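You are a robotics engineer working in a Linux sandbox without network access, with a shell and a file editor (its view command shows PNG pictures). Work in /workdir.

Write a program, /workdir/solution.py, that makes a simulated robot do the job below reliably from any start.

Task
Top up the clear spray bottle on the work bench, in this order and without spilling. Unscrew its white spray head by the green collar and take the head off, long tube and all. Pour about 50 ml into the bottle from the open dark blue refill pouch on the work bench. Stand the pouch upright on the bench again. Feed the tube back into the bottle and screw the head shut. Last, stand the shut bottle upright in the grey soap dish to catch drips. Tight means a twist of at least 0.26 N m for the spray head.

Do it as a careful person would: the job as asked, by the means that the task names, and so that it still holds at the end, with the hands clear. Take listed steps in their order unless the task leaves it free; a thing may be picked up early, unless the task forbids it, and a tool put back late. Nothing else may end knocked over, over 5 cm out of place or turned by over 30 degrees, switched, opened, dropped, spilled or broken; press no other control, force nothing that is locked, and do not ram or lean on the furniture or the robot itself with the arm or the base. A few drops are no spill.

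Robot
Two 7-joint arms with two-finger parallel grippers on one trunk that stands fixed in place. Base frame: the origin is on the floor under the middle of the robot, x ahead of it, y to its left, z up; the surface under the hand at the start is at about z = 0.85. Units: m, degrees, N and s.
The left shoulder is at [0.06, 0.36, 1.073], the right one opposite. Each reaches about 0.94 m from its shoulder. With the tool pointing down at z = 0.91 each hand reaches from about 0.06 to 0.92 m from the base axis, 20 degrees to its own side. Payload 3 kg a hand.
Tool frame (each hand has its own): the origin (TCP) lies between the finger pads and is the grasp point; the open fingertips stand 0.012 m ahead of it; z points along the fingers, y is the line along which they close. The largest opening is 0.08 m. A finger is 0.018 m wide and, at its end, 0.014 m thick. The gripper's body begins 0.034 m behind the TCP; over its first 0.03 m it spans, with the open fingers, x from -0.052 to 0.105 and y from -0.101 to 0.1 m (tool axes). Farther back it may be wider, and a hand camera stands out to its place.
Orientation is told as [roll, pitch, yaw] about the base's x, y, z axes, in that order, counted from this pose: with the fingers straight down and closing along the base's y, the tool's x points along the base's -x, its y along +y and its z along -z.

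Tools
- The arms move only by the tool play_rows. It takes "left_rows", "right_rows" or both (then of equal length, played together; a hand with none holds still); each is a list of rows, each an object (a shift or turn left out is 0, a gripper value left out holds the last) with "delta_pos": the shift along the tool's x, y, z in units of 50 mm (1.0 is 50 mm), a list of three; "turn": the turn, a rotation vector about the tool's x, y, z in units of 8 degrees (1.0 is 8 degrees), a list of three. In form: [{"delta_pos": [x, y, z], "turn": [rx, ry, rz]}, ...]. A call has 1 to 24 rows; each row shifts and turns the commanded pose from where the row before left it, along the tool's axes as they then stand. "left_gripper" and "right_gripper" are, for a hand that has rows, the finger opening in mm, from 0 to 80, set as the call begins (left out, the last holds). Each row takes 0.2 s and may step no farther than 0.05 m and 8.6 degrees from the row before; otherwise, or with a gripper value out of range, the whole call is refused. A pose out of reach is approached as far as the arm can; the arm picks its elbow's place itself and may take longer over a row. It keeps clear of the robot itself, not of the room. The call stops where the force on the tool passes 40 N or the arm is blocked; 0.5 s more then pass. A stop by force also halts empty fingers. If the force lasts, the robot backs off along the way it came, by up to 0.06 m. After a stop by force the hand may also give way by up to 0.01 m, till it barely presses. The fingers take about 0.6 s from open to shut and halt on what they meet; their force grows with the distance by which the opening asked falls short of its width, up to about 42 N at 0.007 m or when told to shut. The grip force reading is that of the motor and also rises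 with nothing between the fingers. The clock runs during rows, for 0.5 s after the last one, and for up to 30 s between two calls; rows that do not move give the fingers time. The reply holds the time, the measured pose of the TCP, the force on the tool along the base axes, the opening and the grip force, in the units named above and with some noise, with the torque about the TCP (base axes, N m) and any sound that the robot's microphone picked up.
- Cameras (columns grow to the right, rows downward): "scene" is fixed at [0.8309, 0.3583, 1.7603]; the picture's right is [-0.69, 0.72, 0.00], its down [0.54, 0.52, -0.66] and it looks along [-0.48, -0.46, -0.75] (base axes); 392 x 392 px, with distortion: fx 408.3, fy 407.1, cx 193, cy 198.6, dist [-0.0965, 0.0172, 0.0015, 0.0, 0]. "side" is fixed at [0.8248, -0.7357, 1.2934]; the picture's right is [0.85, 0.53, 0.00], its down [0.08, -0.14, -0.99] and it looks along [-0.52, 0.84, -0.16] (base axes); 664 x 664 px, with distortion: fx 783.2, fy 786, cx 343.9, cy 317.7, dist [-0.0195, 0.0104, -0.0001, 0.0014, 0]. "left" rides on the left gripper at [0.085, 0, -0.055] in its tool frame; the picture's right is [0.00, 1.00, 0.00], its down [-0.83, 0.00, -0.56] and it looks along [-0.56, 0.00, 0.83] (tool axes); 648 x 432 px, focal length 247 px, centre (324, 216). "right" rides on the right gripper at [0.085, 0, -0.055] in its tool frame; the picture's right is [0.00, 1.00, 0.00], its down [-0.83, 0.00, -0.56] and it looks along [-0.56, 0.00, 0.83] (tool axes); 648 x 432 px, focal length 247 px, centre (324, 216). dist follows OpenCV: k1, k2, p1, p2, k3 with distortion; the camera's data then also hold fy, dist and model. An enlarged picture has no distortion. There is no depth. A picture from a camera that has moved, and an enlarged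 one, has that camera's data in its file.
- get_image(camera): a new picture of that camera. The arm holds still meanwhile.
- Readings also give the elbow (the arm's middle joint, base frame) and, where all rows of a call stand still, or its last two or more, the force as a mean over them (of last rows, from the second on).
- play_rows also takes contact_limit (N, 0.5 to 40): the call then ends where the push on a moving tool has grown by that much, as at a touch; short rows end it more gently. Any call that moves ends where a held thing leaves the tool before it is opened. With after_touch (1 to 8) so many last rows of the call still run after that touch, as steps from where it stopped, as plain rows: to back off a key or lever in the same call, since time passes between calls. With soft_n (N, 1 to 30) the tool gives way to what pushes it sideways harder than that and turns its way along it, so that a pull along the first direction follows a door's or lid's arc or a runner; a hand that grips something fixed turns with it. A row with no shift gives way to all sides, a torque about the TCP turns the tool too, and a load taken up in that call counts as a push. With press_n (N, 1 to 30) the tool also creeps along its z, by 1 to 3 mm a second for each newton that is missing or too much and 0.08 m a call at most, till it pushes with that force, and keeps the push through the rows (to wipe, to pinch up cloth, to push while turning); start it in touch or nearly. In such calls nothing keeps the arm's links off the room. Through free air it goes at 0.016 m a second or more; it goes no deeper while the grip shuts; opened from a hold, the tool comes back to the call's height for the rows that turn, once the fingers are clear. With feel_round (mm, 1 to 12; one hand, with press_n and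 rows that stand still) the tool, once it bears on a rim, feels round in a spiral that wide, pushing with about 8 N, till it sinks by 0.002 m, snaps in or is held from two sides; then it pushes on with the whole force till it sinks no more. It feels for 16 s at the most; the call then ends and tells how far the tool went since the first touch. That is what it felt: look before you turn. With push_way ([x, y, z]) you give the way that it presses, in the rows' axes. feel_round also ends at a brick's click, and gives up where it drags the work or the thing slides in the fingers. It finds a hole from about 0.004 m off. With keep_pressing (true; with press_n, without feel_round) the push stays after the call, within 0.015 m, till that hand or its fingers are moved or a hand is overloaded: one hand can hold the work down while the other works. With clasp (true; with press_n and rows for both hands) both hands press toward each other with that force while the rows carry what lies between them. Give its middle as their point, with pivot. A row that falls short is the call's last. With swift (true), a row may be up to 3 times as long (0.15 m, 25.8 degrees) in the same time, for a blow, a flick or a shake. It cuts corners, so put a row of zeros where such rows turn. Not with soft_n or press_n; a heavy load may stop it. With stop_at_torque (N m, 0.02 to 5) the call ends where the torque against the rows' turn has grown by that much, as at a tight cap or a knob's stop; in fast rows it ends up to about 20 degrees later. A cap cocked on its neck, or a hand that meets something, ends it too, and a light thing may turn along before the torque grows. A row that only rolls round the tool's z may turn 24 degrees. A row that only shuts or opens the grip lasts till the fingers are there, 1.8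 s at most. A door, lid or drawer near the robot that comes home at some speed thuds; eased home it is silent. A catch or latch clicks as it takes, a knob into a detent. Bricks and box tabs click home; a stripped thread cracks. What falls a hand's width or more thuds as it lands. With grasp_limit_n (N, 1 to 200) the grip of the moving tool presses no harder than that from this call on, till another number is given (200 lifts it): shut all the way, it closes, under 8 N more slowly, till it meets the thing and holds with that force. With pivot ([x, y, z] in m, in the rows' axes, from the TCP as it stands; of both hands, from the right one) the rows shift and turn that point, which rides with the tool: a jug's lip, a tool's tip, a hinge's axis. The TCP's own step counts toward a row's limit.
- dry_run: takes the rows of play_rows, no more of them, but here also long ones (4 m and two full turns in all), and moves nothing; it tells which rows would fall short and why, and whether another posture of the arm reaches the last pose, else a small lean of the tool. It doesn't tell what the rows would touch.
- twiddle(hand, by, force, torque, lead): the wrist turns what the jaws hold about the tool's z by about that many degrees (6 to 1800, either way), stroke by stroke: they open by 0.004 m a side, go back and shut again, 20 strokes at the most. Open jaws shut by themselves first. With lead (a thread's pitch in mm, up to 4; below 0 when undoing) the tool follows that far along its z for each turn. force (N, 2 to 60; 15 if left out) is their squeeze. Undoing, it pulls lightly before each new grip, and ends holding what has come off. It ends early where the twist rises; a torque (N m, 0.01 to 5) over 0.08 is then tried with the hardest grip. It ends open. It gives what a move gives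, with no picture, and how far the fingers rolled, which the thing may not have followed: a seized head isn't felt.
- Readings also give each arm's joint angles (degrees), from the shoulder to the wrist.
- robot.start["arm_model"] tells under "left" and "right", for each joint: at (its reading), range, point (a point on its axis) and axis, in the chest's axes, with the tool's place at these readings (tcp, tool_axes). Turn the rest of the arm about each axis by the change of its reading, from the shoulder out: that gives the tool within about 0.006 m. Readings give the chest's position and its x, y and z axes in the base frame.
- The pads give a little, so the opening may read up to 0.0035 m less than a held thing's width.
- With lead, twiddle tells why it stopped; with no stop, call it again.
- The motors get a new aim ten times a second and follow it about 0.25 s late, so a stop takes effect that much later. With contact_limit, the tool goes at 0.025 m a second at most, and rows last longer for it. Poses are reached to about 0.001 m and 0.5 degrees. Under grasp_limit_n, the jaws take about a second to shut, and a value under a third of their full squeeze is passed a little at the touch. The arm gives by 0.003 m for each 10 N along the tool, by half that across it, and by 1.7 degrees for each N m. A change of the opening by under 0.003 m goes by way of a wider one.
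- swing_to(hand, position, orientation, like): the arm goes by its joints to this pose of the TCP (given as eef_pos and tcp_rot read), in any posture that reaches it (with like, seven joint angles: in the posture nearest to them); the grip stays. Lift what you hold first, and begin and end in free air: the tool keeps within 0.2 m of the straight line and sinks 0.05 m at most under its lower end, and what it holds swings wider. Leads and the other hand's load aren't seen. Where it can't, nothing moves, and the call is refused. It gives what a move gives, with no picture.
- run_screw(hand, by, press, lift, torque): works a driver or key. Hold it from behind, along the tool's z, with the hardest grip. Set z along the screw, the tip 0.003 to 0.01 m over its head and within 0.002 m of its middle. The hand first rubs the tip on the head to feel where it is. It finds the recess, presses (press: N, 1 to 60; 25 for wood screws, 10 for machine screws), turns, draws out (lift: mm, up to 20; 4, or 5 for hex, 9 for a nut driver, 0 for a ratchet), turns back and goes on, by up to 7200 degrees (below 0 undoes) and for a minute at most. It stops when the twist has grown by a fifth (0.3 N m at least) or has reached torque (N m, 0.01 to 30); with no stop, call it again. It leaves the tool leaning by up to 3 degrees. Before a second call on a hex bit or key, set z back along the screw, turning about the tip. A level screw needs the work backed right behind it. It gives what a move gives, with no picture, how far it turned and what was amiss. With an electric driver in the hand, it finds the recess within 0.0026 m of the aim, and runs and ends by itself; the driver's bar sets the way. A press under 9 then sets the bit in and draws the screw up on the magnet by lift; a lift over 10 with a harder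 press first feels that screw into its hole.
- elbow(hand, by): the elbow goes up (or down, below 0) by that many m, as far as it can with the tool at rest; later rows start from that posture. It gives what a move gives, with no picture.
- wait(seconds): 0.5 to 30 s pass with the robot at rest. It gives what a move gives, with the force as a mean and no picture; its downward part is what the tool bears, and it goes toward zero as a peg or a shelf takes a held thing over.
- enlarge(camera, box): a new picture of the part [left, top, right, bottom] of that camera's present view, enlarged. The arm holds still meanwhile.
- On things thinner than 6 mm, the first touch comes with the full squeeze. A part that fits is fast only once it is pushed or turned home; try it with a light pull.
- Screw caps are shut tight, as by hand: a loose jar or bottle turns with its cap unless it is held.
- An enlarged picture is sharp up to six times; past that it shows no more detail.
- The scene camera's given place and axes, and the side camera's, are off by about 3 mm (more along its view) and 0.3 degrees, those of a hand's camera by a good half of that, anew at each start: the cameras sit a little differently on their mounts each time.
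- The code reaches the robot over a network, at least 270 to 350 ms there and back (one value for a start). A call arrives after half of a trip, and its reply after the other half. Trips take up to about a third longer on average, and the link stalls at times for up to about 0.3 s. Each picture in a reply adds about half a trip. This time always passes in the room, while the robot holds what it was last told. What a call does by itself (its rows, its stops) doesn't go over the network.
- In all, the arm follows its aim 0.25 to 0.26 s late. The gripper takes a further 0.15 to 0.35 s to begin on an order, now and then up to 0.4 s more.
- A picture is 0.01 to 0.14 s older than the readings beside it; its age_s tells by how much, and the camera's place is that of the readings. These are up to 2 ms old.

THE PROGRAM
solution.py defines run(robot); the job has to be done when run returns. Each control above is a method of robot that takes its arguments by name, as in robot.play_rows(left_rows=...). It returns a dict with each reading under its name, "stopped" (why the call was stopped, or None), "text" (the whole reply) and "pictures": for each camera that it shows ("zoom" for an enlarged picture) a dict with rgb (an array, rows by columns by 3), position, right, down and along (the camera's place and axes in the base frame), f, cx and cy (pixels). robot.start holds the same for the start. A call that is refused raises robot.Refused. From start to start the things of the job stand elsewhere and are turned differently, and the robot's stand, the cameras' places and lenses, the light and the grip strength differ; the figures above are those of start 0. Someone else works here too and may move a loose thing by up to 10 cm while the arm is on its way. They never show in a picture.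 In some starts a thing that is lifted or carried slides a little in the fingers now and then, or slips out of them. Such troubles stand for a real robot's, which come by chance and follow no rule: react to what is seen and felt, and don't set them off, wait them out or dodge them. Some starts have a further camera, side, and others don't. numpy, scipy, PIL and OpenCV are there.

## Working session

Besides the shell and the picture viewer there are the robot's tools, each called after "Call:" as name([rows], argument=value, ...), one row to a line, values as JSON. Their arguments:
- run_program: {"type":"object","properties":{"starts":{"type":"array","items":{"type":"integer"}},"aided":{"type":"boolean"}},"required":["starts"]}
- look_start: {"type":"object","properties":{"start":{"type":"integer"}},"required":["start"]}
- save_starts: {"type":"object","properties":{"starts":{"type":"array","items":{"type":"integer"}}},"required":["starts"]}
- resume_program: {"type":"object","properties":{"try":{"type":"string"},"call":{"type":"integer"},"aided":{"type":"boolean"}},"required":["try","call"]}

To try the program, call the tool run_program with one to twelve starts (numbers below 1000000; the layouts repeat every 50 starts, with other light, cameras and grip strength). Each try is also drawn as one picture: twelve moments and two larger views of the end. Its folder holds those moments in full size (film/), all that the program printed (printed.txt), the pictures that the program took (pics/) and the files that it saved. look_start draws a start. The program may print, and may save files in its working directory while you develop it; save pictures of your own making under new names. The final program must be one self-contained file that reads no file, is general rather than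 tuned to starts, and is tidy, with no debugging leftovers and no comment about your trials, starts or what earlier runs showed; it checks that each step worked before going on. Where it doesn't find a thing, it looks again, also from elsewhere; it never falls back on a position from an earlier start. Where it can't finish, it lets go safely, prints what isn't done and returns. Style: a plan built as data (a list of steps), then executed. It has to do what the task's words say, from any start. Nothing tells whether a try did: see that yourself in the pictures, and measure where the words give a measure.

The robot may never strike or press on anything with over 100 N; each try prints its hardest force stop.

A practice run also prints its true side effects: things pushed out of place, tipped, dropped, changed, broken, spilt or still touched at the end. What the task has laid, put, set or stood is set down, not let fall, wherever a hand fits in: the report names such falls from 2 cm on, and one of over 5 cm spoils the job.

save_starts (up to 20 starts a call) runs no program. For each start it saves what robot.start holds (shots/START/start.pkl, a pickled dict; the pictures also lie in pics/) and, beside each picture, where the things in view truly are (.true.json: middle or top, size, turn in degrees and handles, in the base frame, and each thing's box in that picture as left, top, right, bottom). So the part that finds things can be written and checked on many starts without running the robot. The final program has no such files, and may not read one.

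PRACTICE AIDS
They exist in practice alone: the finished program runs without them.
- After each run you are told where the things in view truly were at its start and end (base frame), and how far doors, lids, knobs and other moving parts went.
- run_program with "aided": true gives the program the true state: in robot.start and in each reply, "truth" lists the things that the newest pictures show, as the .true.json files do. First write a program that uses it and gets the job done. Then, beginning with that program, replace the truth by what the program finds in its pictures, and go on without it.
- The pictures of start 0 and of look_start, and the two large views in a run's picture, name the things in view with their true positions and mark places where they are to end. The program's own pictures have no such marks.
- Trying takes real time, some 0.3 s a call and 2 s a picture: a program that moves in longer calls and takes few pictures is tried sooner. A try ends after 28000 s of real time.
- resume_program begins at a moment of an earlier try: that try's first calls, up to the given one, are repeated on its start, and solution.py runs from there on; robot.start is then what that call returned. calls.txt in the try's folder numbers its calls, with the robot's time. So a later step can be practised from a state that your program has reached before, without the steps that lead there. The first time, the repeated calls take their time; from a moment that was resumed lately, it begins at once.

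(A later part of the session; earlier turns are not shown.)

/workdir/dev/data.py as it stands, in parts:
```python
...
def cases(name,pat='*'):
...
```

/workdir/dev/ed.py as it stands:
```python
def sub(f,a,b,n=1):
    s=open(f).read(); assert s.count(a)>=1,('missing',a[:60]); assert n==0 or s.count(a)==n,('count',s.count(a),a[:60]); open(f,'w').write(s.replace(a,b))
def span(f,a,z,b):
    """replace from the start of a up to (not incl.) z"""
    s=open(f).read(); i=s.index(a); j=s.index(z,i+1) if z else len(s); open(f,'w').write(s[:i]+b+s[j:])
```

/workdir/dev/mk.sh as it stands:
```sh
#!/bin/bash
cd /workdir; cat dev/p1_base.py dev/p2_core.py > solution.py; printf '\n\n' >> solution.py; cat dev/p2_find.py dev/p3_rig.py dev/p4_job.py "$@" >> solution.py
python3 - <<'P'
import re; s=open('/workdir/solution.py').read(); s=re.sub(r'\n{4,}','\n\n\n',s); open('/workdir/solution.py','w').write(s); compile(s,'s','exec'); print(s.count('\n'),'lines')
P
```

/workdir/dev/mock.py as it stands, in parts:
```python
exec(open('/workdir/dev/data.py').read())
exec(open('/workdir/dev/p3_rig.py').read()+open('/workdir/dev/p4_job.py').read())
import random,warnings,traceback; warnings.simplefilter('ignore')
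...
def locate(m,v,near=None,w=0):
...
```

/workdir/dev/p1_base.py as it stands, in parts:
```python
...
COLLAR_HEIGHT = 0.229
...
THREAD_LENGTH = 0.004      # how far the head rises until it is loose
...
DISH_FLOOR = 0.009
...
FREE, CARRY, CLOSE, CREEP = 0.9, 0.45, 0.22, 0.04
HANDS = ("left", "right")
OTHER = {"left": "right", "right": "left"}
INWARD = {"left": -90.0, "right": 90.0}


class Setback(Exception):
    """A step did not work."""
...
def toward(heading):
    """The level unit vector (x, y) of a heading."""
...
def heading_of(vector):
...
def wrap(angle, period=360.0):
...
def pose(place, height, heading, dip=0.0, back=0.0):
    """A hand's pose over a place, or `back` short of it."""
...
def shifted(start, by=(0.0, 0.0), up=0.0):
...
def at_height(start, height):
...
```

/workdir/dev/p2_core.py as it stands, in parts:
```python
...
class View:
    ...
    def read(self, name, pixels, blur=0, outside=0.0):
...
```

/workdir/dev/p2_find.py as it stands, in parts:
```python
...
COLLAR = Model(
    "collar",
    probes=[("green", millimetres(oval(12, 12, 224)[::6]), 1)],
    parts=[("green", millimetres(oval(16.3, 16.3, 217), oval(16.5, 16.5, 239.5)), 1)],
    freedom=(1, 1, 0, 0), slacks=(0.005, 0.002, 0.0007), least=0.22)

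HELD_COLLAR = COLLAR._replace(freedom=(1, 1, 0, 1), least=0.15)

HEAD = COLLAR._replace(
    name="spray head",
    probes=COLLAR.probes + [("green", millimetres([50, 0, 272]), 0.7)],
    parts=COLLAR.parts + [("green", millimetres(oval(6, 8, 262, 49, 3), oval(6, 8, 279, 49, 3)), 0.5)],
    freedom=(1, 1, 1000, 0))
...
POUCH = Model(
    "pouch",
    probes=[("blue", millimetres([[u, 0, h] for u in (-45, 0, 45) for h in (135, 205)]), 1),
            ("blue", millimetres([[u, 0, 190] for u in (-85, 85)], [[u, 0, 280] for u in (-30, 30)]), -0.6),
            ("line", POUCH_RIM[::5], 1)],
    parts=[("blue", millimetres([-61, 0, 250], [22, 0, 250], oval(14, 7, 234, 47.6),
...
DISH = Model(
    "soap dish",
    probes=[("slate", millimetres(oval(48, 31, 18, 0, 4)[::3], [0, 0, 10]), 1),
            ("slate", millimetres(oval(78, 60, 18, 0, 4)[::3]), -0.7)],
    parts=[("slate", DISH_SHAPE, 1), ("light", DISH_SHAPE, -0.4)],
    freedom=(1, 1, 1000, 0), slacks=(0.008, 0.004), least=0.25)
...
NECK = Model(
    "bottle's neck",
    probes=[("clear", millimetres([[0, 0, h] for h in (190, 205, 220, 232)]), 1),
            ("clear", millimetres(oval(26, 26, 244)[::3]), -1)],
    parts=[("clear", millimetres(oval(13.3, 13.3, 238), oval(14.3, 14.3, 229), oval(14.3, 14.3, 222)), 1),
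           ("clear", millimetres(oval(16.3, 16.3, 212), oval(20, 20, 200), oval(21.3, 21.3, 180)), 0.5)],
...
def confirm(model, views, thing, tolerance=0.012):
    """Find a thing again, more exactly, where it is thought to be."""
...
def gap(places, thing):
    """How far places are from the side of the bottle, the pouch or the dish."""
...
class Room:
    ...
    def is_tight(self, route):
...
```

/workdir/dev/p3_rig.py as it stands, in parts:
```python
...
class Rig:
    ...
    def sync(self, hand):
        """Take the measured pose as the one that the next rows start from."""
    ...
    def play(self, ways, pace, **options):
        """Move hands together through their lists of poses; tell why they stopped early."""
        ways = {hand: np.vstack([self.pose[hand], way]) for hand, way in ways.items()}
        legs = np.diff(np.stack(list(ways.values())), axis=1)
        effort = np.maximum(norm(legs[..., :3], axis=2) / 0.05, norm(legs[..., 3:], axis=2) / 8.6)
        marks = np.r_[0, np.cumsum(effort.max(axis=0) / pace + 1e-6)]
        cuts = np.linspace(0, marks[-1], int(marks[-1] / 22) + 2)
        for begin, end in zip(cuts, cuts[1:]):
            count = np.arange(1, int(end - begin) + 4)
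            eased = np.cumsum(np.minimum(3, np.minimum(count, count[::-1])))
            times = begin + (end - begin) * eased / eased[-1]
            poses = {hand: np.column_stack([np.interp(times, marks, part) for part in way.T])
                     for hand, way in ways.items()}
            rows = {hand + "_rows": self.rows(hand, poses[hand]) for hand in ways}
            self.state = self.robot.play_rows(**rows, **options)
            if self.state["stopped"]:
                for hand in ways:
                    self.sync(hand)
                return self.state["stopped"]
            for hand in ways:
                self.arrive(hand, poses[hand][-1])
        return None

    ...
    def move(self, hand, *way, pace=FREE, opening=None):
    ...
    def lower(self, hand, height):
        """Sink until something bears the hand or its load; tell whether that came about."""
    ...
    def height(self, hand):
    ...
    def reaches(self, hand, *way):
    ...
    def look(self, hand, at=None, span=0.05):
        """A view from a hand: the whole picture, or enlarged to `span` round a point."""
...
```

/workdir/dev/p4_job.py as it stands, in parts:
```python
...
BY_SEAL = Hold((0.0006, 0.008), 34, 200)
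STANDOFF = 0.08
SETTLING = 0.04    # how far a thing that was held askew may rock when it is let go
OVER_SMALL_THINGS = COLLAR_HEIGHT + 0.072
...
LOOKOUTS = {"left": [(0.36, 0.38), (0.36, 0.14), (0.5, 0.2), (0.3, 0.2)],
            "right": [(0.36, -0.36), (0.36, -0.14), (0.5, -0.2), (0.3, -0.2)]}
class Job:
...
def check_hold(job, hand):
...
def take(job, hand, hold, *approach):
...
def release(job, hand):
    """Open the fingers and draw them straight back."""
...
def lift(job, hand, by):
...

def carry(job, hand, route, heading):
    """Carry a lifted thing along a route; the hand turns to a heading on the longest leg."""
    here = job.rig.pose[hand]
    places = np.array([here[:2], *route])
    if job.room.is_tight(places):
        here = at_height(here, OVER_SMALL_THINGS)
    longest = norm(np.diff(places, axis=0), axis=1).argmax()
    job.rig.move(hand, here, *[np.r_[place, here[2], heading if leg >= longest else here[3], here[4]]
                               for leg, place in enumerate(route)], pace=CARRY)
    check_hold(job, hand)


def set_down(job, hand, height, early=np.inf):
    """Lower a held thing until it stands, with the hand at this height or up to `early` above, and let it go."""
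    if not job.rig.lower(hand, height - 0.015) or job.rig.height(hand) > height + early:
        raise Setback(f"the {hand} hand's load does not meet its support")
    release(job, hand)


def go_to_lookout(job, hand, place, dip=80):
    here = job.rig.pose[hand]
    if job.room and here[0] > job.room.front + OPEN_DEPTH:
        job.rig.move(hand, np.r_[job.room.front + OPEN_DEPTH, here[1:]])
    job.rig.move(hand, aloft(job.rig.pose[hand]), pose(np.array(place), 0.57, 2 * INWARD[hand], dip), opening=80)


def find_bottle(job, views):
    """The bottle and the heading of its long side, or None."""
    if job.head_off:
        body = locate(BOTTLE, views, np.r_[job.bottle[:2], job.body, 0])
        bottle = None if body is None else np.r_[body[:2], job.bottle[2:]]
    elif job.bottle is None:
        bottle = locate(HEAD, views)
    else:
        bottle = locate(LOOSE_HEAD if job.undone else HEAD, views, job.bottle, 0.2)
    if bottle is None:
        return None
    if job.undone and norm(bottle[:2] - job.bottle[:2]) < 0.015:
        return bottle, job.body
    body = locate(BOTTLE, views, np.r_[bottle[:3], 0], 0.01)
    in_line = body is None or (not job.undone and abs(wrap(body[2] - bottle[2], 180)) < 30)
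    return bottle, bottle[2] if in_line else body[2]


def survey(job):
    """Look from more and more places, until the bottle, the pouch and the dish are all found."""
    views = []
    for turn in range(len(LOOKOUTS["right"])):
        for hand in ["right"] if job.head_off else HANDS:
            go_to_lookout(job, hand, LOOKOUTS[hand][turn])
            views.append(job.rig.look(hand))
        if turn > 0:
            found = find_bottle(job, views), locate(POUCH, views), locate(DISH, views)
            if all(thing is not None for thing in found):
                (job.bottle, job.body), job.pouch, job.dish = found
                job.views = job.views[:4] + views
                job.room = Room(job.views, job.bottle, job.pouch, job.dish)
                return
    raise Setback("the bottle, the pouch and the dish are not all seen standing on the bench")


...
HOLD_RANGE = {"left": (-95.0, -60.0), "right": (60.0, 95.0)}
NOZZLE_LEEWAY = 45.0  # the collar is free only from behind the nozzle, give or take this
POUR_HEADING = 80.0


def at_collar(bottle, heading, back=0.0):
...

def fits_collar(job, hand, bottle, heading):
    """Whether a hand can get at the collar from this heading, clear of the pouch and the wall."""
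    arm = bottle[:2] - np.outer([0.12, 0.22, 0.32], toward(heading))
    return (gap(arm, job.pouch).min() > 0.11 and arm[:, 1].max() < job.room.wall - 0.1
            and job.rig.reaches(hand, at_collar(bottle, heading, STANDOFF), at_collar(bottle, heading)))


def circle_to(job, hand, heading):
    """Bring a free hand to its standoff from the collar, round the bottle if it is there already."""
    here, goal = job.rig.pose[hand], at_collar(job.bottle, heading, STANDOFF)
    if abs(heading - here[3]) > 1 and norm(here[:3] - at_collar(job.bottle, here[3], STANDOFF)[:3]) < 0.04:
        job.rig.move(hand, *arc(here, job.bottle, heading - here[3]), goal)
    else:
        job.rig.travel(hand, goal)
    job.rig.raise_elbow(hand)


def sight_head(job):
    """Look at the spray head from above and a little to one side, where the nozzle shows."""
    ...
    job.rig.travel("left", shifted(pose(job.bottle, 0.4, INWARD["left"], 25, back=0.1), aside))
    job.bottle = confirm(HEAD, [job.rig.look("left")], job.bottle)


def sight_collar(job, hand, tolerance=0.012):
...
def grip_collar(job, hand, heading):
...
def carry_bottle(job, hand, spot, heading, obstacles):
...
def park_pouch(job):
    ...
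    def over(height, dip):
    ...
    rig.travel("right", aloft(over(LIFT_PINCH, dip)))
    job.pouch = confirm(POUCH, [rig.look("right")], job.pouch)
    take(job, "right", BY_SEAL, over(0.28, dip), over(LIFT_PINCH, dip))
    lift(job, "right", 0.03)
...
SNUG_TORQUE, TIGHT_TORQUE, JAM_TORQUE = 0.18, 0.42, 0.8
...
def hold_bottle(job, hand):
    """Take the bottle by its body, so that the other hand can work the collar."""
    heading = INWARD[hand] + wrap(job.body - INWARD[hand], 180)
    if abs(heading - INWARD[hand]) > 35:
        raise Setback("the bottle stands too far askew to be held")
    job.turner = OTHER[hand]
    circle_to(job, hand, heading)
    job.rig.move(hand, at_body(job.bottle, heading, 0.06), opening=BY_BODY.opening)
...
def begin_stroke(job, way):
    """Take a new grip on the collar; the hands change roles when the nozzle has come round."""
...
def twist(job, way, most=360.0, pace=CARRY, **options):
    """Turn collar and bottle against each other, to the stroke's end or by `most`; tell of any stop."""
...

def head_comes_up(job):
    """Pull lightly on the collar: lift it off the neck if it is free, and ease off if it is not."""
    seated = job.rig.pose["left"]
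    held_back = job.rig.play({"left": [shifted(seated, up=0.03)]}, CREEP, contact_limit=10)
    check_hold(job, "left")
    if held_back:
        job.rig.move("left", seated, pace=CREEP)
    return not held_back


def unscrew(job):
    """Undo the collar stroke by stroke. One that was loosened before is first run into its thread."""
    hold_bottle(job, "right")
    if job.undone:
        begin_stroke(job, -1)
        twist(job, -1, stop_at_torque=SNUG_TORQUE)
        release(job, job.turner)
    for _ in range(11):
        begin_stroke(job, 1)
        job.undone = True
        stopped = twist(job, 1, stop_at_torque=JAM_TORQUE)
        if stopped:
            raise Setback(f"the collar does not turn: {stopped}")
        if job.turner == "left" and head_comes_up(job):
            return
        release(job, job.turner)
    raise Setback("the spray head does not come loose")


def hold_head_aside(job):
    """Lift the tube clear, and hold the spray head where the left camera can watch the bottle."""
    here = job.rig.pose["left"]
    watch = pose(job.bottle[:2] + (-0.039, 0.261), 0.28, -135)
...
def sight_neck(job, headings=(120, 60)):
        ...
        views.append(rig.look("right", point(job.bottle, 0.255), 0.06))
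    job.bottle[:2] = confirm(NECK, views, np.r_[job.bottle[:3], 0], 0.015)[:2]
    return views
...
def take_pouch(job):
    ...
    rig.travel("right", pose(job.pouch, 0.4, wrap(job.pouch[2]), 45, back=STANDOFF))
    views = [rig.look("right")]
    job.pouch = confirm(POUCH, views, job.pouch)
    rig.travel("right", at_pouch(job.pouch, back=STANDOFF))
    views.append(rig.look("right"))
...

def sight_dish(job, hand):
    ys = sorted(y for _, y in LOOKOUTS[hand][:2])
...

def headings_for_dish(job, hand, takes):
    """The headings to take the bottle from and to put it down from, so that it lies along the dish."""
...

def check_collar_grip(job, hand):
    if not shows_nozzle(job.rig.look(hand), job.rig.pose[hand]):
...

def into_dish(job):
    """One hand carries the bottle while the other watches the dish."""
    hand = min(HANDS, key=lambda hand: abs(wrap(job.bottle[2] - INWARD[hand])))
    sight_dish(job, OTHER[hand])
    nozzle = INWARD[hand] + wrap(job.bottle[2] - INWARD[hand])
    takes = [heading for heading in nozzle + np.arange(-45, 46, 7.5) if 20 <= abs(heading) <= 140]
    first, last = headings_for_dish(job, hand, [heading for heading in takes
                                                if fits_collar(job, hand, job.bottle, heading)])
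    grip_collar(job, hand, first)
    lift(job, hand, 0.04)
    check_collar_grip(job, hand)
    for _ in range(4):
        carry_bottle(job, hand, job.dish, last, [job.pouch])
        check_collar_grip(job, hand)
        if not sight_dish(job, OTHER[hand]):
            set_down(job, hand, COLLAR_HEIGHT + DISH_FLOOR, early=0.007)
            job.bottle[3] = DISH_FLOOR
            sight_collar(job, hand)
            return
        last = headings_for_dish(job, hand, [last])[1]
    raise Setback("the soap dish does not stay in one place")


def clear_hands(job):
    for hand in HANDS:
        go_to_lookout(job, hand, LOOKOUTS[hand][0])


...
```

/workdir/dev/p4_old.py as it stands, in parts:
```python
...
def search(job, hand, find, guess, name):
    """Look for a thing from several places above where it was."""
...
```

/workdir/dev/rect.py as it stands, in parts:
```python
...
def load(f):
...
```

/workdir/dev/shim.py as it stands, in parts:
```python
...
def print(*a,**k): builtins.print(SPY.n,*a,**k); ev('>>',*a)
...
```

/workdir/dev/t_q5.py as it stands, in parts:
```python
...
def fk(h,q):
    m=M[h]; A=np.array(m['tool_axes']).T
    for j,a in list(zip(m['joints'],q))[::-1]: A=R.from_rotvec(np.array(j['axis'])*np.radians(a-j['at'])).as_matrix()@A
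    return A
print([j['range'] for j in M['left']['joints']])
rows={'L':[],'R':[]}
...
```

```bash
cd /workdir/dev; python3 - <<'E'
from ed import *
sub('t_q5.py',"for j,a in list(zip(m['joints'],q))[::-1]: A=R.from_rotvec(np.array(j['axis'])*np.radians(a-j['at'])).as_matrix()@A","for ax,at,a in list(zip(m['axis'],m['at'],q))[::-1]: A=R.from_rotvec(np.array(ax)*np.radians(a-at)).as_matrix()@A")
sub('t_q5.py',"print([j['range'] for j in M['left']['joints']])","print(M['left']['range'],M['left']['tool_axes'])")
E
python3 t_q5.py
```

```text
{'at': <class 'list'>, 'range': <class 'list'>, 'point': <class 'list'>, 'axis': <class 'list'>, 'slides': <class 'list'>, 'tcp': <class 'list'>, 'tool_axes': <class 'list'>}
[[-164.0, 164.0], [-99.0, 99.0], [-164.0, 164.0], [6.0, 174.0], [-164.0, 164.0], [-33.0, 179.0], [-209.0, 119.0]] [[-1.0, 0.0, -0.0001], [0.0, 1.0, -0.0001], [0.0001, -0.0001, -1.0]]
L 5 0 6 q5 162.0 163.0 q6 46.0 53.0 q4 159.0 q7 18.0 22.0
L 5 0.56 9 q5 163.0 164.0 q6 41.0 46.0 q4 144.0 q7 -8.0 13.0
L 10 0 41 q5 150.0 162.0 q6 34.0 60.0 q4 174.0 q7 -6.0 43.0
L 10 0.56 13 q5 157.0 163.0 q6 31.0 49.0 q4 144.0 q7 11.0 14.0
L 15 0 743 q5 142.0 154.0 q6 35.0 64.0 q4 174.0 q7 2.0 44.0
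L 15 0.56 15 q5 146.0 154.0 q6 38.0 51.0 q4 135.0 q7 17.0 23.0
L 20 0 161 q5 134.0 145.0 q6 40.0 68.0 q4 174.0 q7 10.0 40.0
L 20 0.56 51 q5 137.0 146.0 q6 41.0 56.0 q4 143.0 q7 20.0 33.0
L 25 0 36 q5 120.0 138.0 q6 39.0 69.0 q4 174.0 q7 18.0 40.0
L 25 0.56 37 q5 129.0 138.0 q6 41.0 56.0 q4 142.0 q7 25.0 42.0
L 30 0 21 q5 118.0 131.0 q6 40.0 74.0 q4 174.0 q7 20.0 41.0
L 30 0.56 12 q5 121.0 130.0 q6 52.0 61.0 q4 138.0 q7 31.0 41.0
L 35 0 13 q5 103.0 124.0 q6 42.0 78.0 q4 172.0 q7 28.0 38.0
L 35 0.56 17 q5 115.0 124.0 q6 48.0 62.0 q4 133.0 q7 34.0 54.0
L 40 0 15 q5 107.0 114.0 q6 63.0 76.0 q4 163.0 q7 35.0 43.0
L 40 0.56 19 q5 111.0 118.0 q6 56.0 68.0 q4 137.0 q7 37.0 44.0
L 90 0 83 q5 66.0 75.0 q6 105.0 123.0 q4 128.0 q7 36.0 46.0
L 90 0.56 3 q5 68.0 71.0 q6 101.0 106.0 q4 100.0 q7 50.0 57.0
L 95 0 277 q5 64.0 70.0 q6 109.0 122.0 q4 122.0 q7 36.0 47.0
L 95 0.56 3 q5 62.0 64.0 q6 104.0 106.0 q4 96.0 q7 53.0 57.0
L 100 0 100 q5 61.0 73.0 q6 112.0 134.0 q4 121.0 q7 33.0 47.0
L 100 0.56 17 q5 63.0 66.0 q6 112.0 114.0 q4 92.0 q7 52.0 53.0
L 105 0 106 q5 58.0 72.0 q6 117.0 136.0 q4 116.0 q7 33.0 45.0
L 105 0.56 6 q5 58.0 66.0 q6 111.0 122.0 q4 90.0 q7 49.0 56.0
R 10 0 3 q5 154.0 157.0 q6 42.0 57.0 q4 150.0 q7 -6.0 25.0
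R 10 0.56 15 q5 155.0 158.0 q6 38.0 54.0 q4 145.0 q7 -12.0 23.0
R 15 0 56 q5 147.0 156.0 q6 37.0 65.0 q4 165.0 q7 -15.0 36.0
R 15 0.56 208 q5 147.0 155.0 q6 51.0 59.0 q4 147.0 q7 18.0 28.0
R 20 0 89 q5 142.0 149.0 q6 57.0 67.0 q4 162.0 q7 25.0 39.0
R 20 0.56 26 q5 139.0 147.0 q6 53.0 60.0 q4 146.0 q7 23.0 30.0
R 25 0 7 q5 134.0 139.0 q6 62.0 66.0 q4 150.0 q7 30.0 33.0
R 25 0.56 34 q5 133.0 139.0 q6 46.0 63.0 q4 145.0 q7 19.0 32.0
R 30 0 3 q5 130.0 132.0 q6 66.0 68.0 q4 148.0 q7 32.0 34.0
R 30 0.56 18 q5 126.0 133.0 q6 59.0 66.0 q4 144.0 q7 28.0 33.0
R 35 0 4 q5 120.0 127.0 q6 69.0 71.0 q4 147.0 q7 34.0 36.0
R 35 0.56 10 q5 119.0 125.0 q6 62.0 68.0 q4 143.0 q7 32.0 34.0
R 40 0 2 q5 93.0 117.0 q6 20.0 72.0 q4 142.0 q7 22.0 36.0
R 40 0.56 31 q5 93.0 120.0 q6 24.0 79.0 q4 141.0 q7 24.0 40.0
R 90 0 142 q5 34.0 74.0 q6 76.0 118.0 q4 154.0 q7 32.0 65.0
R 90 0.56 44 q5 44.0 97.0 q6 80.0 126.0 q4 109.0 q7 47.0 63.0
R 95 0 145 q5 23.0 72.0 q6 80.0 120.0 q4 152.0 q7 31.0 73.0
R 95 0.56 133 q5 52.0 71.0 q6 94.0 111.0 q4 105.0 q7 47.0 62.0
R 100 0 39 q5 24.0 71.0 q6 85.0 127.0 q4 152.0 q7 27.0 70.0
R 100 0.56 10 q5 37.0 70.0 q6 99.0 115.0 q4 86.0 q7 56.0 72.0
R 105 0 49 q5 27.0 58.0 q6 89.0 131.0 q4 143.0 q7 25.0 63.0
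```

```bash
cd /workdir/dev; cat > t_dishz.py <<'E'
import re,glob,numpy as np
for run in sorted(glob.glob('/workdir/runs/02[0456]*')):
    L=open(run+'/events.txt').read().split('== into_dish')
    if len(L)<2: continue
    L=L[-1].splitlines()
    g=[l for l in L if "'contact_limit': 2.5" in l and 'STOP' in l]
    d=[l.split('] ')[2:] for l in L if l.startswith('SEE dish')]
    c=[l.split('] ')[2:] for l in L if l.startswith('SEE collar')]
    if g:
        m=re.search(r' ([LR]) \[(.*?)\]',g[-1]); p=np.array(eval(m[2])); print(run[-11:].replace('_start','/'),round((p[2]-.85-.238)*1000,1),d[1:],c[-1])
E
python3 t_dishz.py
```

```text
/020/0 -1.0 [['0.53  err [-0.9, -4.6', '-2']] ['0.47  err [-1.9, -0.3', '8']
/020/1 0.7 [['0.49  err [-0.1, 1.4', '4']] ['0.43  err [-0.5, -1.8', '6']
020/16 0.9 [['0.49  err [-0.9, 1.9', '-180']] ['0.44  err [-0.9, -0.1', '-3']
020/18 0.7 [['0.52  err [-0.9, 1.4', '-1']] ['0.42  err [-1.6, -0.8', '6']
/020/2 0.7 [['0.53  err [1.9, -0.9', '1']] ['0.45  err [0.8, 0.0', '7']
020/20 0.4 [['0.48  err [-2.7, -1.1', '178']] ['0.45  err [0.9, 0.3', '12']
020/23 0.7 [['0.34  err [4.1, 2.6', '180']] ['0.44  err [-0.0, 1.5', '8']
020/25 0.4 [['0.55  err [1.1, -1.6', '-179']] ['0.43  err [1.4, 0.8', '-2']
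020/37 0.1 [['0.53  err [1.7, 4.6', '-179']] ['0.45  err [-0.9, 0.5', '6']
024/10 0.6 [['0.42  err [3.3, 6.2', '-169'], ['0.47  err [0.3, 1.0', '180'], ['0.43  err [0.5, -0.0', '177']] ['0.44  err [0.9, 0.5', '-2']
024/11 1.6 [['0.58  err [1.0, -2.9', '177']] ['0.48  err [-1.7, -0.2', '-1']
024/12 0.6 [['0.55  err [0.4, -3.0', '176']] ['0.43  err [0.8, 1.0', '-2']
024/13 1.0 [['0.46  err [0.6, 2.7', '-3']] ['0.5  err [-1.5, 0.9', '1']
024/14 0.6 [['0.49  err [2.5, -1.5', '-4']] ['0.47  err [-0.8, -0.7', '-4']
024/15 1.0 [['0.54  err [-0.4, 0.5', '179']] ['0.46  err [0.3, -0.9', '-1']
024/18 0.0 [['0.57  err [-0.0, 1.3', '-3']] ['0.46  err [-2.5, -1.2', '-1']
/024/3 0.5 [['0.56  err [2.6, -2.9', '178']] ['0.44  err [-0.5, 1.0', '-2']
/024/4 2.2 [['0.49  err [2.4, 0.2', '180']] ['0.42  err [0.1, -1.9', '-2']
/024/8 0.2 [['0.54  err [3.4, -1.3', '-180']] ['0.46  err [0.6, -0.9', '0']
/024/9 0.4 [['0.41  err [-1.6, -5.3', '-176']] ['0.46  err [-1.8, 0.9', '-1']
025/17 0.2 [['0.49  err [3.5, 1.2', '179']] ['0.49  err [-1.8, 0.4', '-2']
025/19 1.9 [['0.47  err [-1.2, -1.2', '-2']] ['0.43  err [0.7, 0.4', '-6']
025/21 0.0 [['0.45  err [1.0, -3.0', '3'], ['0.55  err [1.6, -3.7', '2']] ['0.44  err [0.3, -1.1', '-2']
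025/22 1.2 [['0.49  err [-1.8, -2.0', '178']] ['0.45  err [-0.2, 1.4', '-1']
025/26 1.1 [['0.49  err [1.7, -3.7', '2']] ['0.41  err [-1.3, -1.0', '-2']
025/27 0.6 [['0.51  err [-1.4, 1.3', '-1']] ['0.48  err [-0.9, -0.2', '-4']
025/28 0.8 [['0.49  err [0.6, -0.4', '-1']] ['0.47  err [-0.9, 0.1', '-2']
025/29 -0.4 [['0.54  err [-2.1, 1.0', '-1']] ['0.37  err [1.4, 0.2', '-2']
025/30 0.8 [['0.45  err [-0.1, 0.4', '-2']] ['0.4  err [2.1, -1.4', '-1']
025/31 1.3 [['0.54  err [1.2, -0.9', '1']] ['0.47  err [-2.0, 0.4', '-1']
/025/9 -0.1 [['0.43  err [1.9, -3.7', '175']] ['0.47  err [-1.1, 1.4', '-1']
026/16 0.2 [['0.47  err [-0.1, 1.6', '-178'], ['0.53  err [0.3, 1.5', '-178']] ['0.49  err [-0.4, -0.5', '-2']
026/24 1.1 [['0.5  err [-0.7, 0.5', '177']] ['0.47  err [-2.5, 1.3', '-2']
026/32 0.9 [['0.47  err [2.5, -2.5', '179']] ['0.45  err [1.1, 0.1', '0']
026/34 1.0 [['0.52  err [-1.8, -0.1', '-1']] ['0.47  err [-1.0, 2.0', '-2']
026/35 -0.7 [['0.43  err [-0.8, -0.2', '-2']] ['0.39  err [-0.8, 2.3', '2']
026/36 0.5 [['0.42  err [2.3, 0.9', '0']] ['0.43  err [-0.1, -0.6', '-2']
026/38 1.0 [['0.47  err [-1.1, -3.7', '176']] ['0.41  err [1.9, 0.7', '0']
/026/5 1.3 [['0.47  err [1.9, 1.1', '0']] ['0.42  err [0.8, 0.4', '-2']
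/026/7 0.2 [['0.51  err [-0.5, 0.7', '0']] ['0.42  err [0.1, -0.4', '-2']
```

```bash
cd /workdir/dev; cp p4_job.py p4_026.py; python3 - <<'E'
from ed import *
F='p4_job.py'
# 1
sub(F,"        if turn > 0:\n","        if len(views) > 2:\n")
sub(F,"""    job.pouch = confirm(POUCH, [rig.look("right")], job.pouch)
    take(job, "right", BY_SEAL, over(0.28""","""    job.pouch = confirm(POUCH, [rig.look("right")], job.pouch, ROUGHLY)
    take(job, "right", BY_SEAL, over(0.28""")
sub(F,"""    views = [rig.look("right")]
    job.pouch = confirm(POUCH, views, job.pouch)
""","""    views = [rig.look("right")]
    job.pouch = confirm(POUCH, views, job.pouch, ROUGHLY)
""")
sub(F,"""confirm(HEAD, [job.rig.look("left")], job.bottle)""","""confirm(HEAD, [job.rig.look("left")], job.bottle, ROUGHLY)""")
sub(F,"""np.r_[job.bottle[:3], 0], 0.015)[:2]""","""np.r_[job.bottle[:3], 0], 0.02)[:2]""")
sub(F,"SETTLING = 0.04 ","ROUGHLY = 0.025    # how well a thing's place is known from afar\nSETTLING = 0.04 ")
# 2
span(F,"def carry(job","def set_down",'''def carry(job, hand, route, heading):
    """Carry a lifted thing along a route; on the way, the hand turns to a heading."""
    here = job.rig.pose[hand]
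    places = np.array([here[:2], *route])
    if job.room.is_tight(places):
        here = at_height(here, OVER_SMALL_THINGS)
    covered = np.cumsum(norm(np.diff(places, axis=0), axis=1) + 1e-6)
    headings = here[3] + (heading - here[3]) * covered / covered[-1]
    job.rig.move(hand, here, *[np.r_[place, here[2], turned, here[4]] for place, turned in zip(route, headings)],
                 pace=CARRY)
    check_hold(job, hand)


''')
span(F,"def set_down","def go_to_lookout",'''def set_down(job, hand, height, within=np.inf):
    """Lower a held thing until it stands, which it should with the hand at this height, and let it go."""
    if not job.rig.lower(hand, height - 0.015) or abs(job.rig.height(hand) - height) > within:
        raise Setback(f"the {hand} hand's load does not meet its support")
    release(job, hand)


''')
span(F,"def fits_collar","def circle_to",'''def fits_collar(job, hand, bottle, heading):
    """Whether a hand can get at the collar from this heading: wrist bent inward, clear of the pouch and the wall."""
    bend = wrap(heading - heading_of(bottle[:2] - SHOULDER[hand])) * np.sign(INWARD[hand])
    arm = bottle[:2] - np.outer([0.12, 0.22, 0.32], toward(heading))
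    return (bend > LEAST_BEND and gap(arm, job.pouch).min() > 0.11 and arm[:, 1].max() < job.room.wall - 0.1
            and job.rig.reaches(hand, at_collar(bottle, heading, STANDOFF), at_collar(bottle, heading)))


''')
sub(F,"POUR_HEADING = 80.0\n","LEAST_BEND = 16.0     # of a level wrist; straighter, it runs into a joint's stop\nPOUR_HEADING = 80.0\n")
sub('p1_base.py','INWARD = {"left": -90.0, "right": 90.0}\n','INWARD = {"left": -90.0, "right": 90.0}\nSHOULDER = {"left": (0.06, 0.36), "right": (0.06, -0.36)}\n')
# 3
sub(F,'''    heading = INWARD[hand] + wrap(job.body - INWARD[hand], 180)
    if abs(heading - INWARD[hand]) > 35:
        raise Setback("the bottle stands too far askew to be held")
    job.turner = OTHER[hand]
''','''    in_line = INWARD[hand] + wrap(job.body - INWARD[hand], 180)
    heading = np.clip(in_line, *HOLD_RANGE[hand])
    if abs(heading - in_line) > 25:
        raise Setback("the bottle stands too far askew to be held")
    job.turner, job.body = OTHER[hand], heading
''')
sub(F,"    if job.undone and norm(bottle[:2] - job.bottle[:2]) < 0.015:","    if job.undone and norm(bottle[:2] - job.bottle[:2]) < ROUGHLY:")
# 4
sub('p2_find.py',"HELD_COLLAR = COLLAR._replace(freedom=(1, 1, 0, 1), least=0.15)","HELD_COLLAR = COLLAR._replace(freedom=(1, 1, 0, 1), slacks=(0.002, 0.0007), least=0.28)")
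# 5
span(F,"def head_comes_up","def hold_head_aside",'''def head_comes_up(job):
    """Pull lightly on the collar: lift it off the neck if it is free, and ease off if it is not."""
    before = {hand: [job.rig.pose[hand]] for hand in HANDS}
    held_back = job.rig.play({"left": [shifted(job.rig.pose["left"], up=0.03)]}, CREEP, contact_limit=10)
    check_hold(job, "left")
    if held_back:
        job.rig.play(before, CREEP)
    return not held_back


def unscrew(job):
    """Undo the collar stroke by stroke. One that was loosened before is first run into its thread."""
    hold_bottle(job, "right")
    loosened = job.undone
    if loosened:
        begin_stroke(job, -1)
        twist(job, -1, stop_at_torque=SNUG_TORQUE)
        release(job, job.turner)
    for _ in range(11):
        begin_stroke(job, 1)
        job.undone = True
        stopped = twist(job, 1, stop_at_torque=JAM_TORQUE)
        if stopped:
            raise Setback(f"the collar does not turn: {stopped}")
        may_be_free = loosened or job.bottle[3] > 0.95 * THREAD_LENGTH
        if job.turner == "left" and may_be_free and head_comes_up(job):
            return
        release(job, job.turner)
    raise Setback("the spray head does not come loose")


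''')
sub('p3_rig.py','''                for hand in ways:
                    self.sync(hand)
                return''','''                for hand in HANDS:
                    self.sync(hand)
                return''')
# 6
span(F,"def sight_dish","def headings_for_dish",'''def dish_has_moved(job, hand):
    """Look whether the dish is still in its place; if it does not seem so, find it from more sides."""
    y = np.clip(job.dish[1] - 0.3 * np.sign(INWARD[hand]), *sorted(y for _, y in LOOKOUTS[hand][:2]))
    views = []
    for x in (0.38, 0.5, 0.3):
        go_to_lookout(job, hand, (x, y), 90)
        views.append(job.rig.look(hand))
        seen = locate(DISH, views, job.dish)
        if seen is not None and norm(seen[:2] - job.dish[:2]) < 0.008 and abs(wrap(seen[2] - job.dish[2], 180)) < 12:
            return False
    if seen is None:
        raise Setback("the soap dish is not seen near where it was")
    job.dish = seen
    return True


''')
span(F,"def into_dish","def clear_hands",'''def into_dish(job):
    """One hand carries the bottle while the other watches the dish."""
    hand = min(HANDS, key=lambda hand: abs(wrap(job.bottle[2] - INWARD[hand])))
    go_to_lookout(job, OTHER[hand], LOOKOUTS[OTHER[hand]][0])
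    nozzle = INWARD[hand] + wrap(job.bottle[2] - INWARD[hand])
    takes = [heading for heading in nozzle + np.linspace(-NOZZLE_LEEWAY, NOZZLE_LEEWAY, 13)
             if abs(heading) <= 140 and fits_collar(job, hand, job.bottle, heading)]
    grip_collar(job, hand, headings_for_dish(job, hand, takes)[0])
    lift(job, hand, 0.04)
    check_collar_grip(job, hand)
    for _ in range(4):
        last = headings_for_dish(job, hand, [job.rig.pose[hand][3]])[1]
        carry_bottle(job, hand, job.dish, last, [job.pouch])
        check_collar_grip(job, hand)
        if not dish_has_moved(job, OTHER[hand]):
            set_down(job, hand, COLLAR_HEIGHT + DISH_FLOOR, within=0.006)
            job.bottle[3] = DISH_FLOOR
            sight_collar(job, hand)
            return
    raise Setback("the soap dish does not stay in one place")


''')
E
grep -n "def headings_for_dish" -A12 p4_job.py; cat mock.py | head -80
```

```text
624:def headings_for_dish(job, hand, takes):
625-    """The headings to take the bottle from and to put it down from, so that it lies along the dish."""
626-    choices = []
627-    for first in takes:
628-        for last in np.sign(INWARD[hand]) * np.arange(10, 106, 5):
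629-            askew = abs(wrap(job.body + last - first - job.dish[2], 180))
630-            choices.append((max(askew, 6) + 0.3 * abs(abs(last) - 60), first, last))
631-    for _, first, last in sorted(choices)[:60]:
632-        if fits_collar(job, hand, job.dish, last):
633-            return first, last
634-    raise Setback("the soap dish is out of reach")
635-
636-
exec(open('/workdir/dev/data.py').read())
exec(open('/workdir/dev/p3_rig.py').read()+open('/workdir/dev/p4_job.py').read())
import random,warnings,traceback; warnings.simplefilter('ignore')
n,V,a,T,l=[c for c in cases('dish','015_start5')][0]
B,P,D=[np.r_[xyy(T,k),0] for k in('spray bottle','open refill pouch','soap dish')]
RM=Room(V,B,P,D); Room=lambda *a:RM
d=pickle.load(open('/workdir/shots/5/start.pkl','rb'))
FAIL=0
class M:
    class Refused(Exception): pass
    def __init__(s):
        s.start=d; s.st=dict(d); s.p={h:np.array(d[h+'_eef_pos']) for h in HANDS}; s.R={h:np.diag([-1.,1,-1]) for h in HANDS}; s.lv=0.02; s.n=0; s.t=0
    def rep(s,stop=None):
        s.n+=1
        for h in HANDS:
            s.st[h+'_eef_pos']=s.p[h].tolist(); s.st[h+'_tcp_rot']=Rotation.from_matrix(s.R[h]*[-1,1,-1]).as_euler('xyz',degrees=True)
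            s.st[h+'_mean force']=[0,0,-9 if J.bottle is not None and J.bottle[3]<0.004 else 0]; s.st[h+'_torque']=[0,0,0.5 if J.bottle is not None and J.bottle[3]<=0 else 0]
        return dict(s.st,stopped=stop,text='every row is in reach',pictures={'left':0,'right':0,'zoom':0})
    def play_rows(s,**k):
        json.dumps(k)
        for h in HANDS:
            rows=k.get(h+'_rows',[]); assert len(rows)<=24
            for r in rows:
                dp=np.array(r.get('delta_pos',[0,0,0]))*.05; tu=np.array(r.get('turn',[0,0,0]))*8; assert norm(dp)<=.05 and norm(tu)<=8.6,(dp,tu)
                s.p[h]=s.p[h]+s.R[h]@dp; s.R[h]=s.R[h]@Rotation.from_rotvec(tu,degrees=True).as_matrix()
            if h+'_gripper' in k: s.st[h+'_width']=k[h+'_gripper']/1000 or np.mean(J.holds[h].widths)
            if J.holds[h] and random.random()<FAIL/20: s.st[h+'_width']=0
        s.t+=.2*max(len(k.get(h+'_rows',[])) for h in HANDS)+.9
        return s.rep('touch' if k.get('contact_limit')==2.5 or random.random()<FAIL/20 else None)
    def wait(s,**k): return s.rep()
    dry_run=get_image=enlarge=elbow=wait
Camera.view=lambda s,p:None
def locate(m,v,near=None,w=0):
    if random.random()<FAIL: return None
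    return np.array(near,float) if near is not None else {'spray head':B,'pouch':P if J.pouch is None else J.pouch,'soap dish':D}[m.name].copy()
find_seat=lambda v,t,a,n:n; shows_nozzle=lambda *a:random.random()>5*FAIL
def liquid_level(v,b): R.lv+=.002; return R.lv
_J=Job
def Job(r):
    global J; J=_J(r); return J
for seed in range(int(sys.argv[1]) if len(sys.argv)>1 else 1):
    random.seed(seed); FAIL=0.04 if seed else 0; R=M(); run(R); print('--',seed,R.n,round(R.t))
```

```bash
cd /workdir/dev; python3 - <<'E'
from ed import *
F='p4_job.py'
span(F,"def headings_for_dish","def check_collar_grip",'''def headings_for_dish(job, hand, takes):
    """The headings to take the bottle from and to put it down from, so that it lies along the dish."""
    def cost(headings):
        first, last = headings
        askew = abs(wrap(job.body + last - first - job.dish[2], 180))
        return max(askew, 6) + 0.3 * abs(abs(last) - 60)

    puts = [heading for heading in np.sign(INWARD[hand]) * np.arange(20, 106, 5)
            if fits_collar(job, hand, job.dish, heading)]
    if not takes or not puts:
        raise Setback("the bottle or the soap dish is out of reach")
    return min(product(takes, puts), key=cost)


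''')
E
cat > t_wide.py <<'E'
exec(open('/workdir/dev/data.py').read())
rng=np.random.default_rng(0); kind=sys.argv[1]
M,N,w=dict(neck=(NECK,'spray bottle',0.02),head=(HEAD,'spray head',0.025),pouch=(POUCH,'open refill pouch',0.025))[kind]
E=[]
for n,V,a,T,l in cases(kind,'02[56]*'):
    if len(a)<2 or len(V)!=(2 if kind=='neck' else 1) or a[1]>0.05: continue
    r0=locate(M,V,*a)
    near=a[0]+np.r_[w*0.8*toward(rng.uniform(0,360)),0,0]
    locate(M,V,near,3*w); r,s=locate.last
    if r0 is None: print(n,'none before'); continue
    e=1000*norm(r[:2]-r0[:2]); E.append(e)
    if e>2: print(n,round(e,1),round(s,2),1000*(r[:2]-T[N]['centre'][:2]),1000*(r0[:2]-T[N]['centre'][:2]))
print(kind,len(E),np.mean(E),np.max(E))
E
(time python3 t_wide.py neck) > ../tmp/w1.txt 2>&1 & (time python3 t_wide.py head; timeout 450 python3 t_wide.py pouch) > ../tmp/w2.txt 2>&1; wait; cat ../tmp/w1.txt ../tmp/w2.txt
```

```text
neck 87 0.019073489590851412 0.48109415748313494

real	0m40.128s
user	0m38.159s
sys	0m0.313s
head 31 0.014249922029995088 0.04441133952579057

real	0m19.207s
user	0m18.038s
sys	0m0.212s
025/28:21 2.5 0.4 [-1.1  2.4] [1.4 2.9]
pouch 84 0.09810439787255924 2.468444608375625
```

```bash
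cd /workdir/dev; cat > t_bend.py <<'E'
import glob,json,numpy as np
wrap=lambda a,p=360:(a+p/2)%p-p/2
for s in range(40):
    T={}
    for f in glob.glob(f'/workdir/shots/{s}/pics/*.true.json'):
        for t in json.load(open(f))['things']: T[t['name']]=t
    b=T['spray bottle']; y=T['spray head']['yaw']; turn=wrap(90-b['yaw'],180); p=np.array(b['centre'][:2]); o=[]
    for h,sg in(('L',-1),('R',1)):
        for a in(-10,-25,5,-40,20,35):
            hd=wrap(y+a); handy=max(abs(hd-90*sg),abs(hd+turn-90*sg))<60
            bend=wrap(hd-np.degrees(np.arctan2(p[1]+.36*sg,p[0]-.06)))*sg
            if handy: o.append(f"{h}{a}"+('' if bend>16 else '!'))
    print(s,p.round(2),y,*o,end=' | ')
E
python3 t_bend.py; ./mk.sh dev/shim.py; python3 mock.py 4
```

```text
0 [0.46 0.1 ] -90.0 L-10 L-25 L5 L-40 L20 L35 | 1 [0.52 0.05] -90.0 L-10 L-25 L5 L-40 L20 L35 | 2 [0.48 0.  ] -90.0 L-10 L-25 L5 L-40 L20 L35! | 3 [0.47 0.1 ] -90.0 L-10 L-25 L5 L-40 L20 L35 | 4 [0.43 0.06] -90.0 L-10 L-25 L5 L-40 L20 L35 | 5 [0.37 0.15] -90.0 L-10 L-25 L5 L-40 L20 L35 | 6 [0.43 0.11] -90.0 L-10 L-25 L5 L-40 L20 L35 | 7 [0.48 0.15] -90.0 L-10 L-25 L5 L-40 L20 L35 | 8 [0.48 0.1 ] -90.0 L-10 L-25 L5 L-40 L20 L35 | 9 [0.41 0.15] -90.0 L-10 L-25 L5 L-40 L20 L35 | 10 [0.47 0.05] -90.0 L-10 L-25 L5 L-40 L20 L35 | 11 [0.48 0.07] -90.0 L-10 L-25 L5 L-40 L20 L35 | 12 [0.37 0.1 ] -90.0 L-10 L-25 L5 L-40 L20 L35! | 13 [0.43 0.09] -90.0 L-10 L-25 L5 L-40 L20 L35 | 14 [0.48 0.06] -90.0 L-10 L-25 L5 L-40 L20 L35 | 15 [0.48 0.14] -90.0 L-10 L-25 L5 L-40 L20 L35 | 16 [ 0.63 -0.05] -90.0 L-10 L-25 L5 L-40 L20 L35 | 17 [0.48 0.1 ] -90.0 L-10 L-25 L5 L-40 L20 L35 | 18 [0.43 0.06] -90.0 L-10 L-25 L5 L-40 L20 L35 | 19 [0.48 0.16] -90.0 L-10 L-25 L5 L-40 L20 L35 | 20 [0.49 0.1 ] -90.0 L-10 L-25 L5 L-40 L20 L35 | 21 [0.41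 0.05] -90.0 L-10 L-25 L5 L-40 L20 L35! | 22 [0.49 0.05] -90.0 L-10 L-25 L5 L-40 L20 L35 | 23 [0.63 0.14] -90.0 L-10 L-25 L5 L-40 L20 L35 | 24 [0.37 0.1 ] -90.0 L-10 L-25 L5 L-40 L20 L35! | 25 [0.36 0.05] -90.0 L-10 L-25 L5 L-40 L20 L35! | 26 [0.48 0.1 ] -90.0 L-10 L-25 L5 L-40 L20 L35 | 27 [0.48 0.13] -90.0 L-10 L-25 L5 L-40 L20 L35 | 28 [0.43 0.04] -90.0 L-10 L-25 L5 L-40 L20 L35! | 29 [0.48 0.02] -90.0 L-10 L-25 L5 L-40 L20 L35! | 30 [0.44 0.05] -90.0 L-10 L-25 L5 L-40 L20 L35! | 31 [0.4  0.15] -90.0 L-10 L-25 L5 L-40 L20 L35 | 32 [0.43 0.01] -90.0 L-10 L-25 L5 L-40 L20 L35! | 33 [0.48 0.02] -90.0 L-10 L-25 L5 L-40 L20 L35 | 34 [0.43 0.16] -90.0 L-10 L-25 L5 L-40 L20 L35 | 35 [0.37 0.05] -90.0 L-10 L-25 L5 L-40 L20 L35! | 36 [0.43 0.09] -90.0 L-10 L-25 L5 L-40 L20 L35 | 37 [0.36 0.1 ] -90.0 L-10 L-25 L5 L-40 L20 L35! | 38 [0.43 0.15] -90.0 L-10 L-25 L5 L-40 L20 L35 | 39 [ 0.43 -0.04] -90.0 L-10 L-25 L5 L-40 L20 L35! | 1441 lines
Setback: the left hand's load does not meet its support.
Setback: the left hand's load does not meet its support.
Setback: the left hand's load does not meet its support.
Setback: the left hand's load does not meet its support.
Setback: the left hand's load does not meet its support.
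Setback: the left hand's load does not meet its support.
Not done: stand the bottle in the soap dish; take the hands away
-- 0 674 836
Setback: the bottle has slid in the fingers.
Setback: the left hand's load does not meet its support.
Setback: a move of the right hand was stopped: touch.
Setback: the left hand's load does not meet its support.
Setback: the bottle has slid in the fingers.
Setback: the bottle has slid in the fingers.
Not done: stand the bottle in the soap dish; take the hands away
-- 1 569 750
Setback: the collar is not seen where it was expected.
Setback: the bottle's neck is not seen where it was expected.
Setback: the bottle's neck is not seen where it was expected.
Setback: the right hand's load does not meet its support.
Setback: the right hand's load does not meet its support.
Setback: the right hand's load does not meet its support.
Setback: the right hand's load does not meet its support.
Setback: the right hand's load does not meet its support.
Setback: the bottle has slid in the fingers.
Not done: stand the bottle in the soap dish; take the hands away
-- 2 670 995
Setback: the collar is not seen where it was expected.
Setback: the bottle's neck is not seen where it was expected.
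Setback: the left hand has lost its hold.
Setback: the left hand has lost its hold.
Setback: the left hand has lost its hold.
Setback: the left hand has lost its hold.
Setback: the left hand has lost its hold.
Not done: pour from the pouch into the bottle; stand the pouch on the bench again; feed the tube back into the bottle; screw the spray head shut; stand the bottle in the soap dish; take the hands away
-- 3 201 377
```

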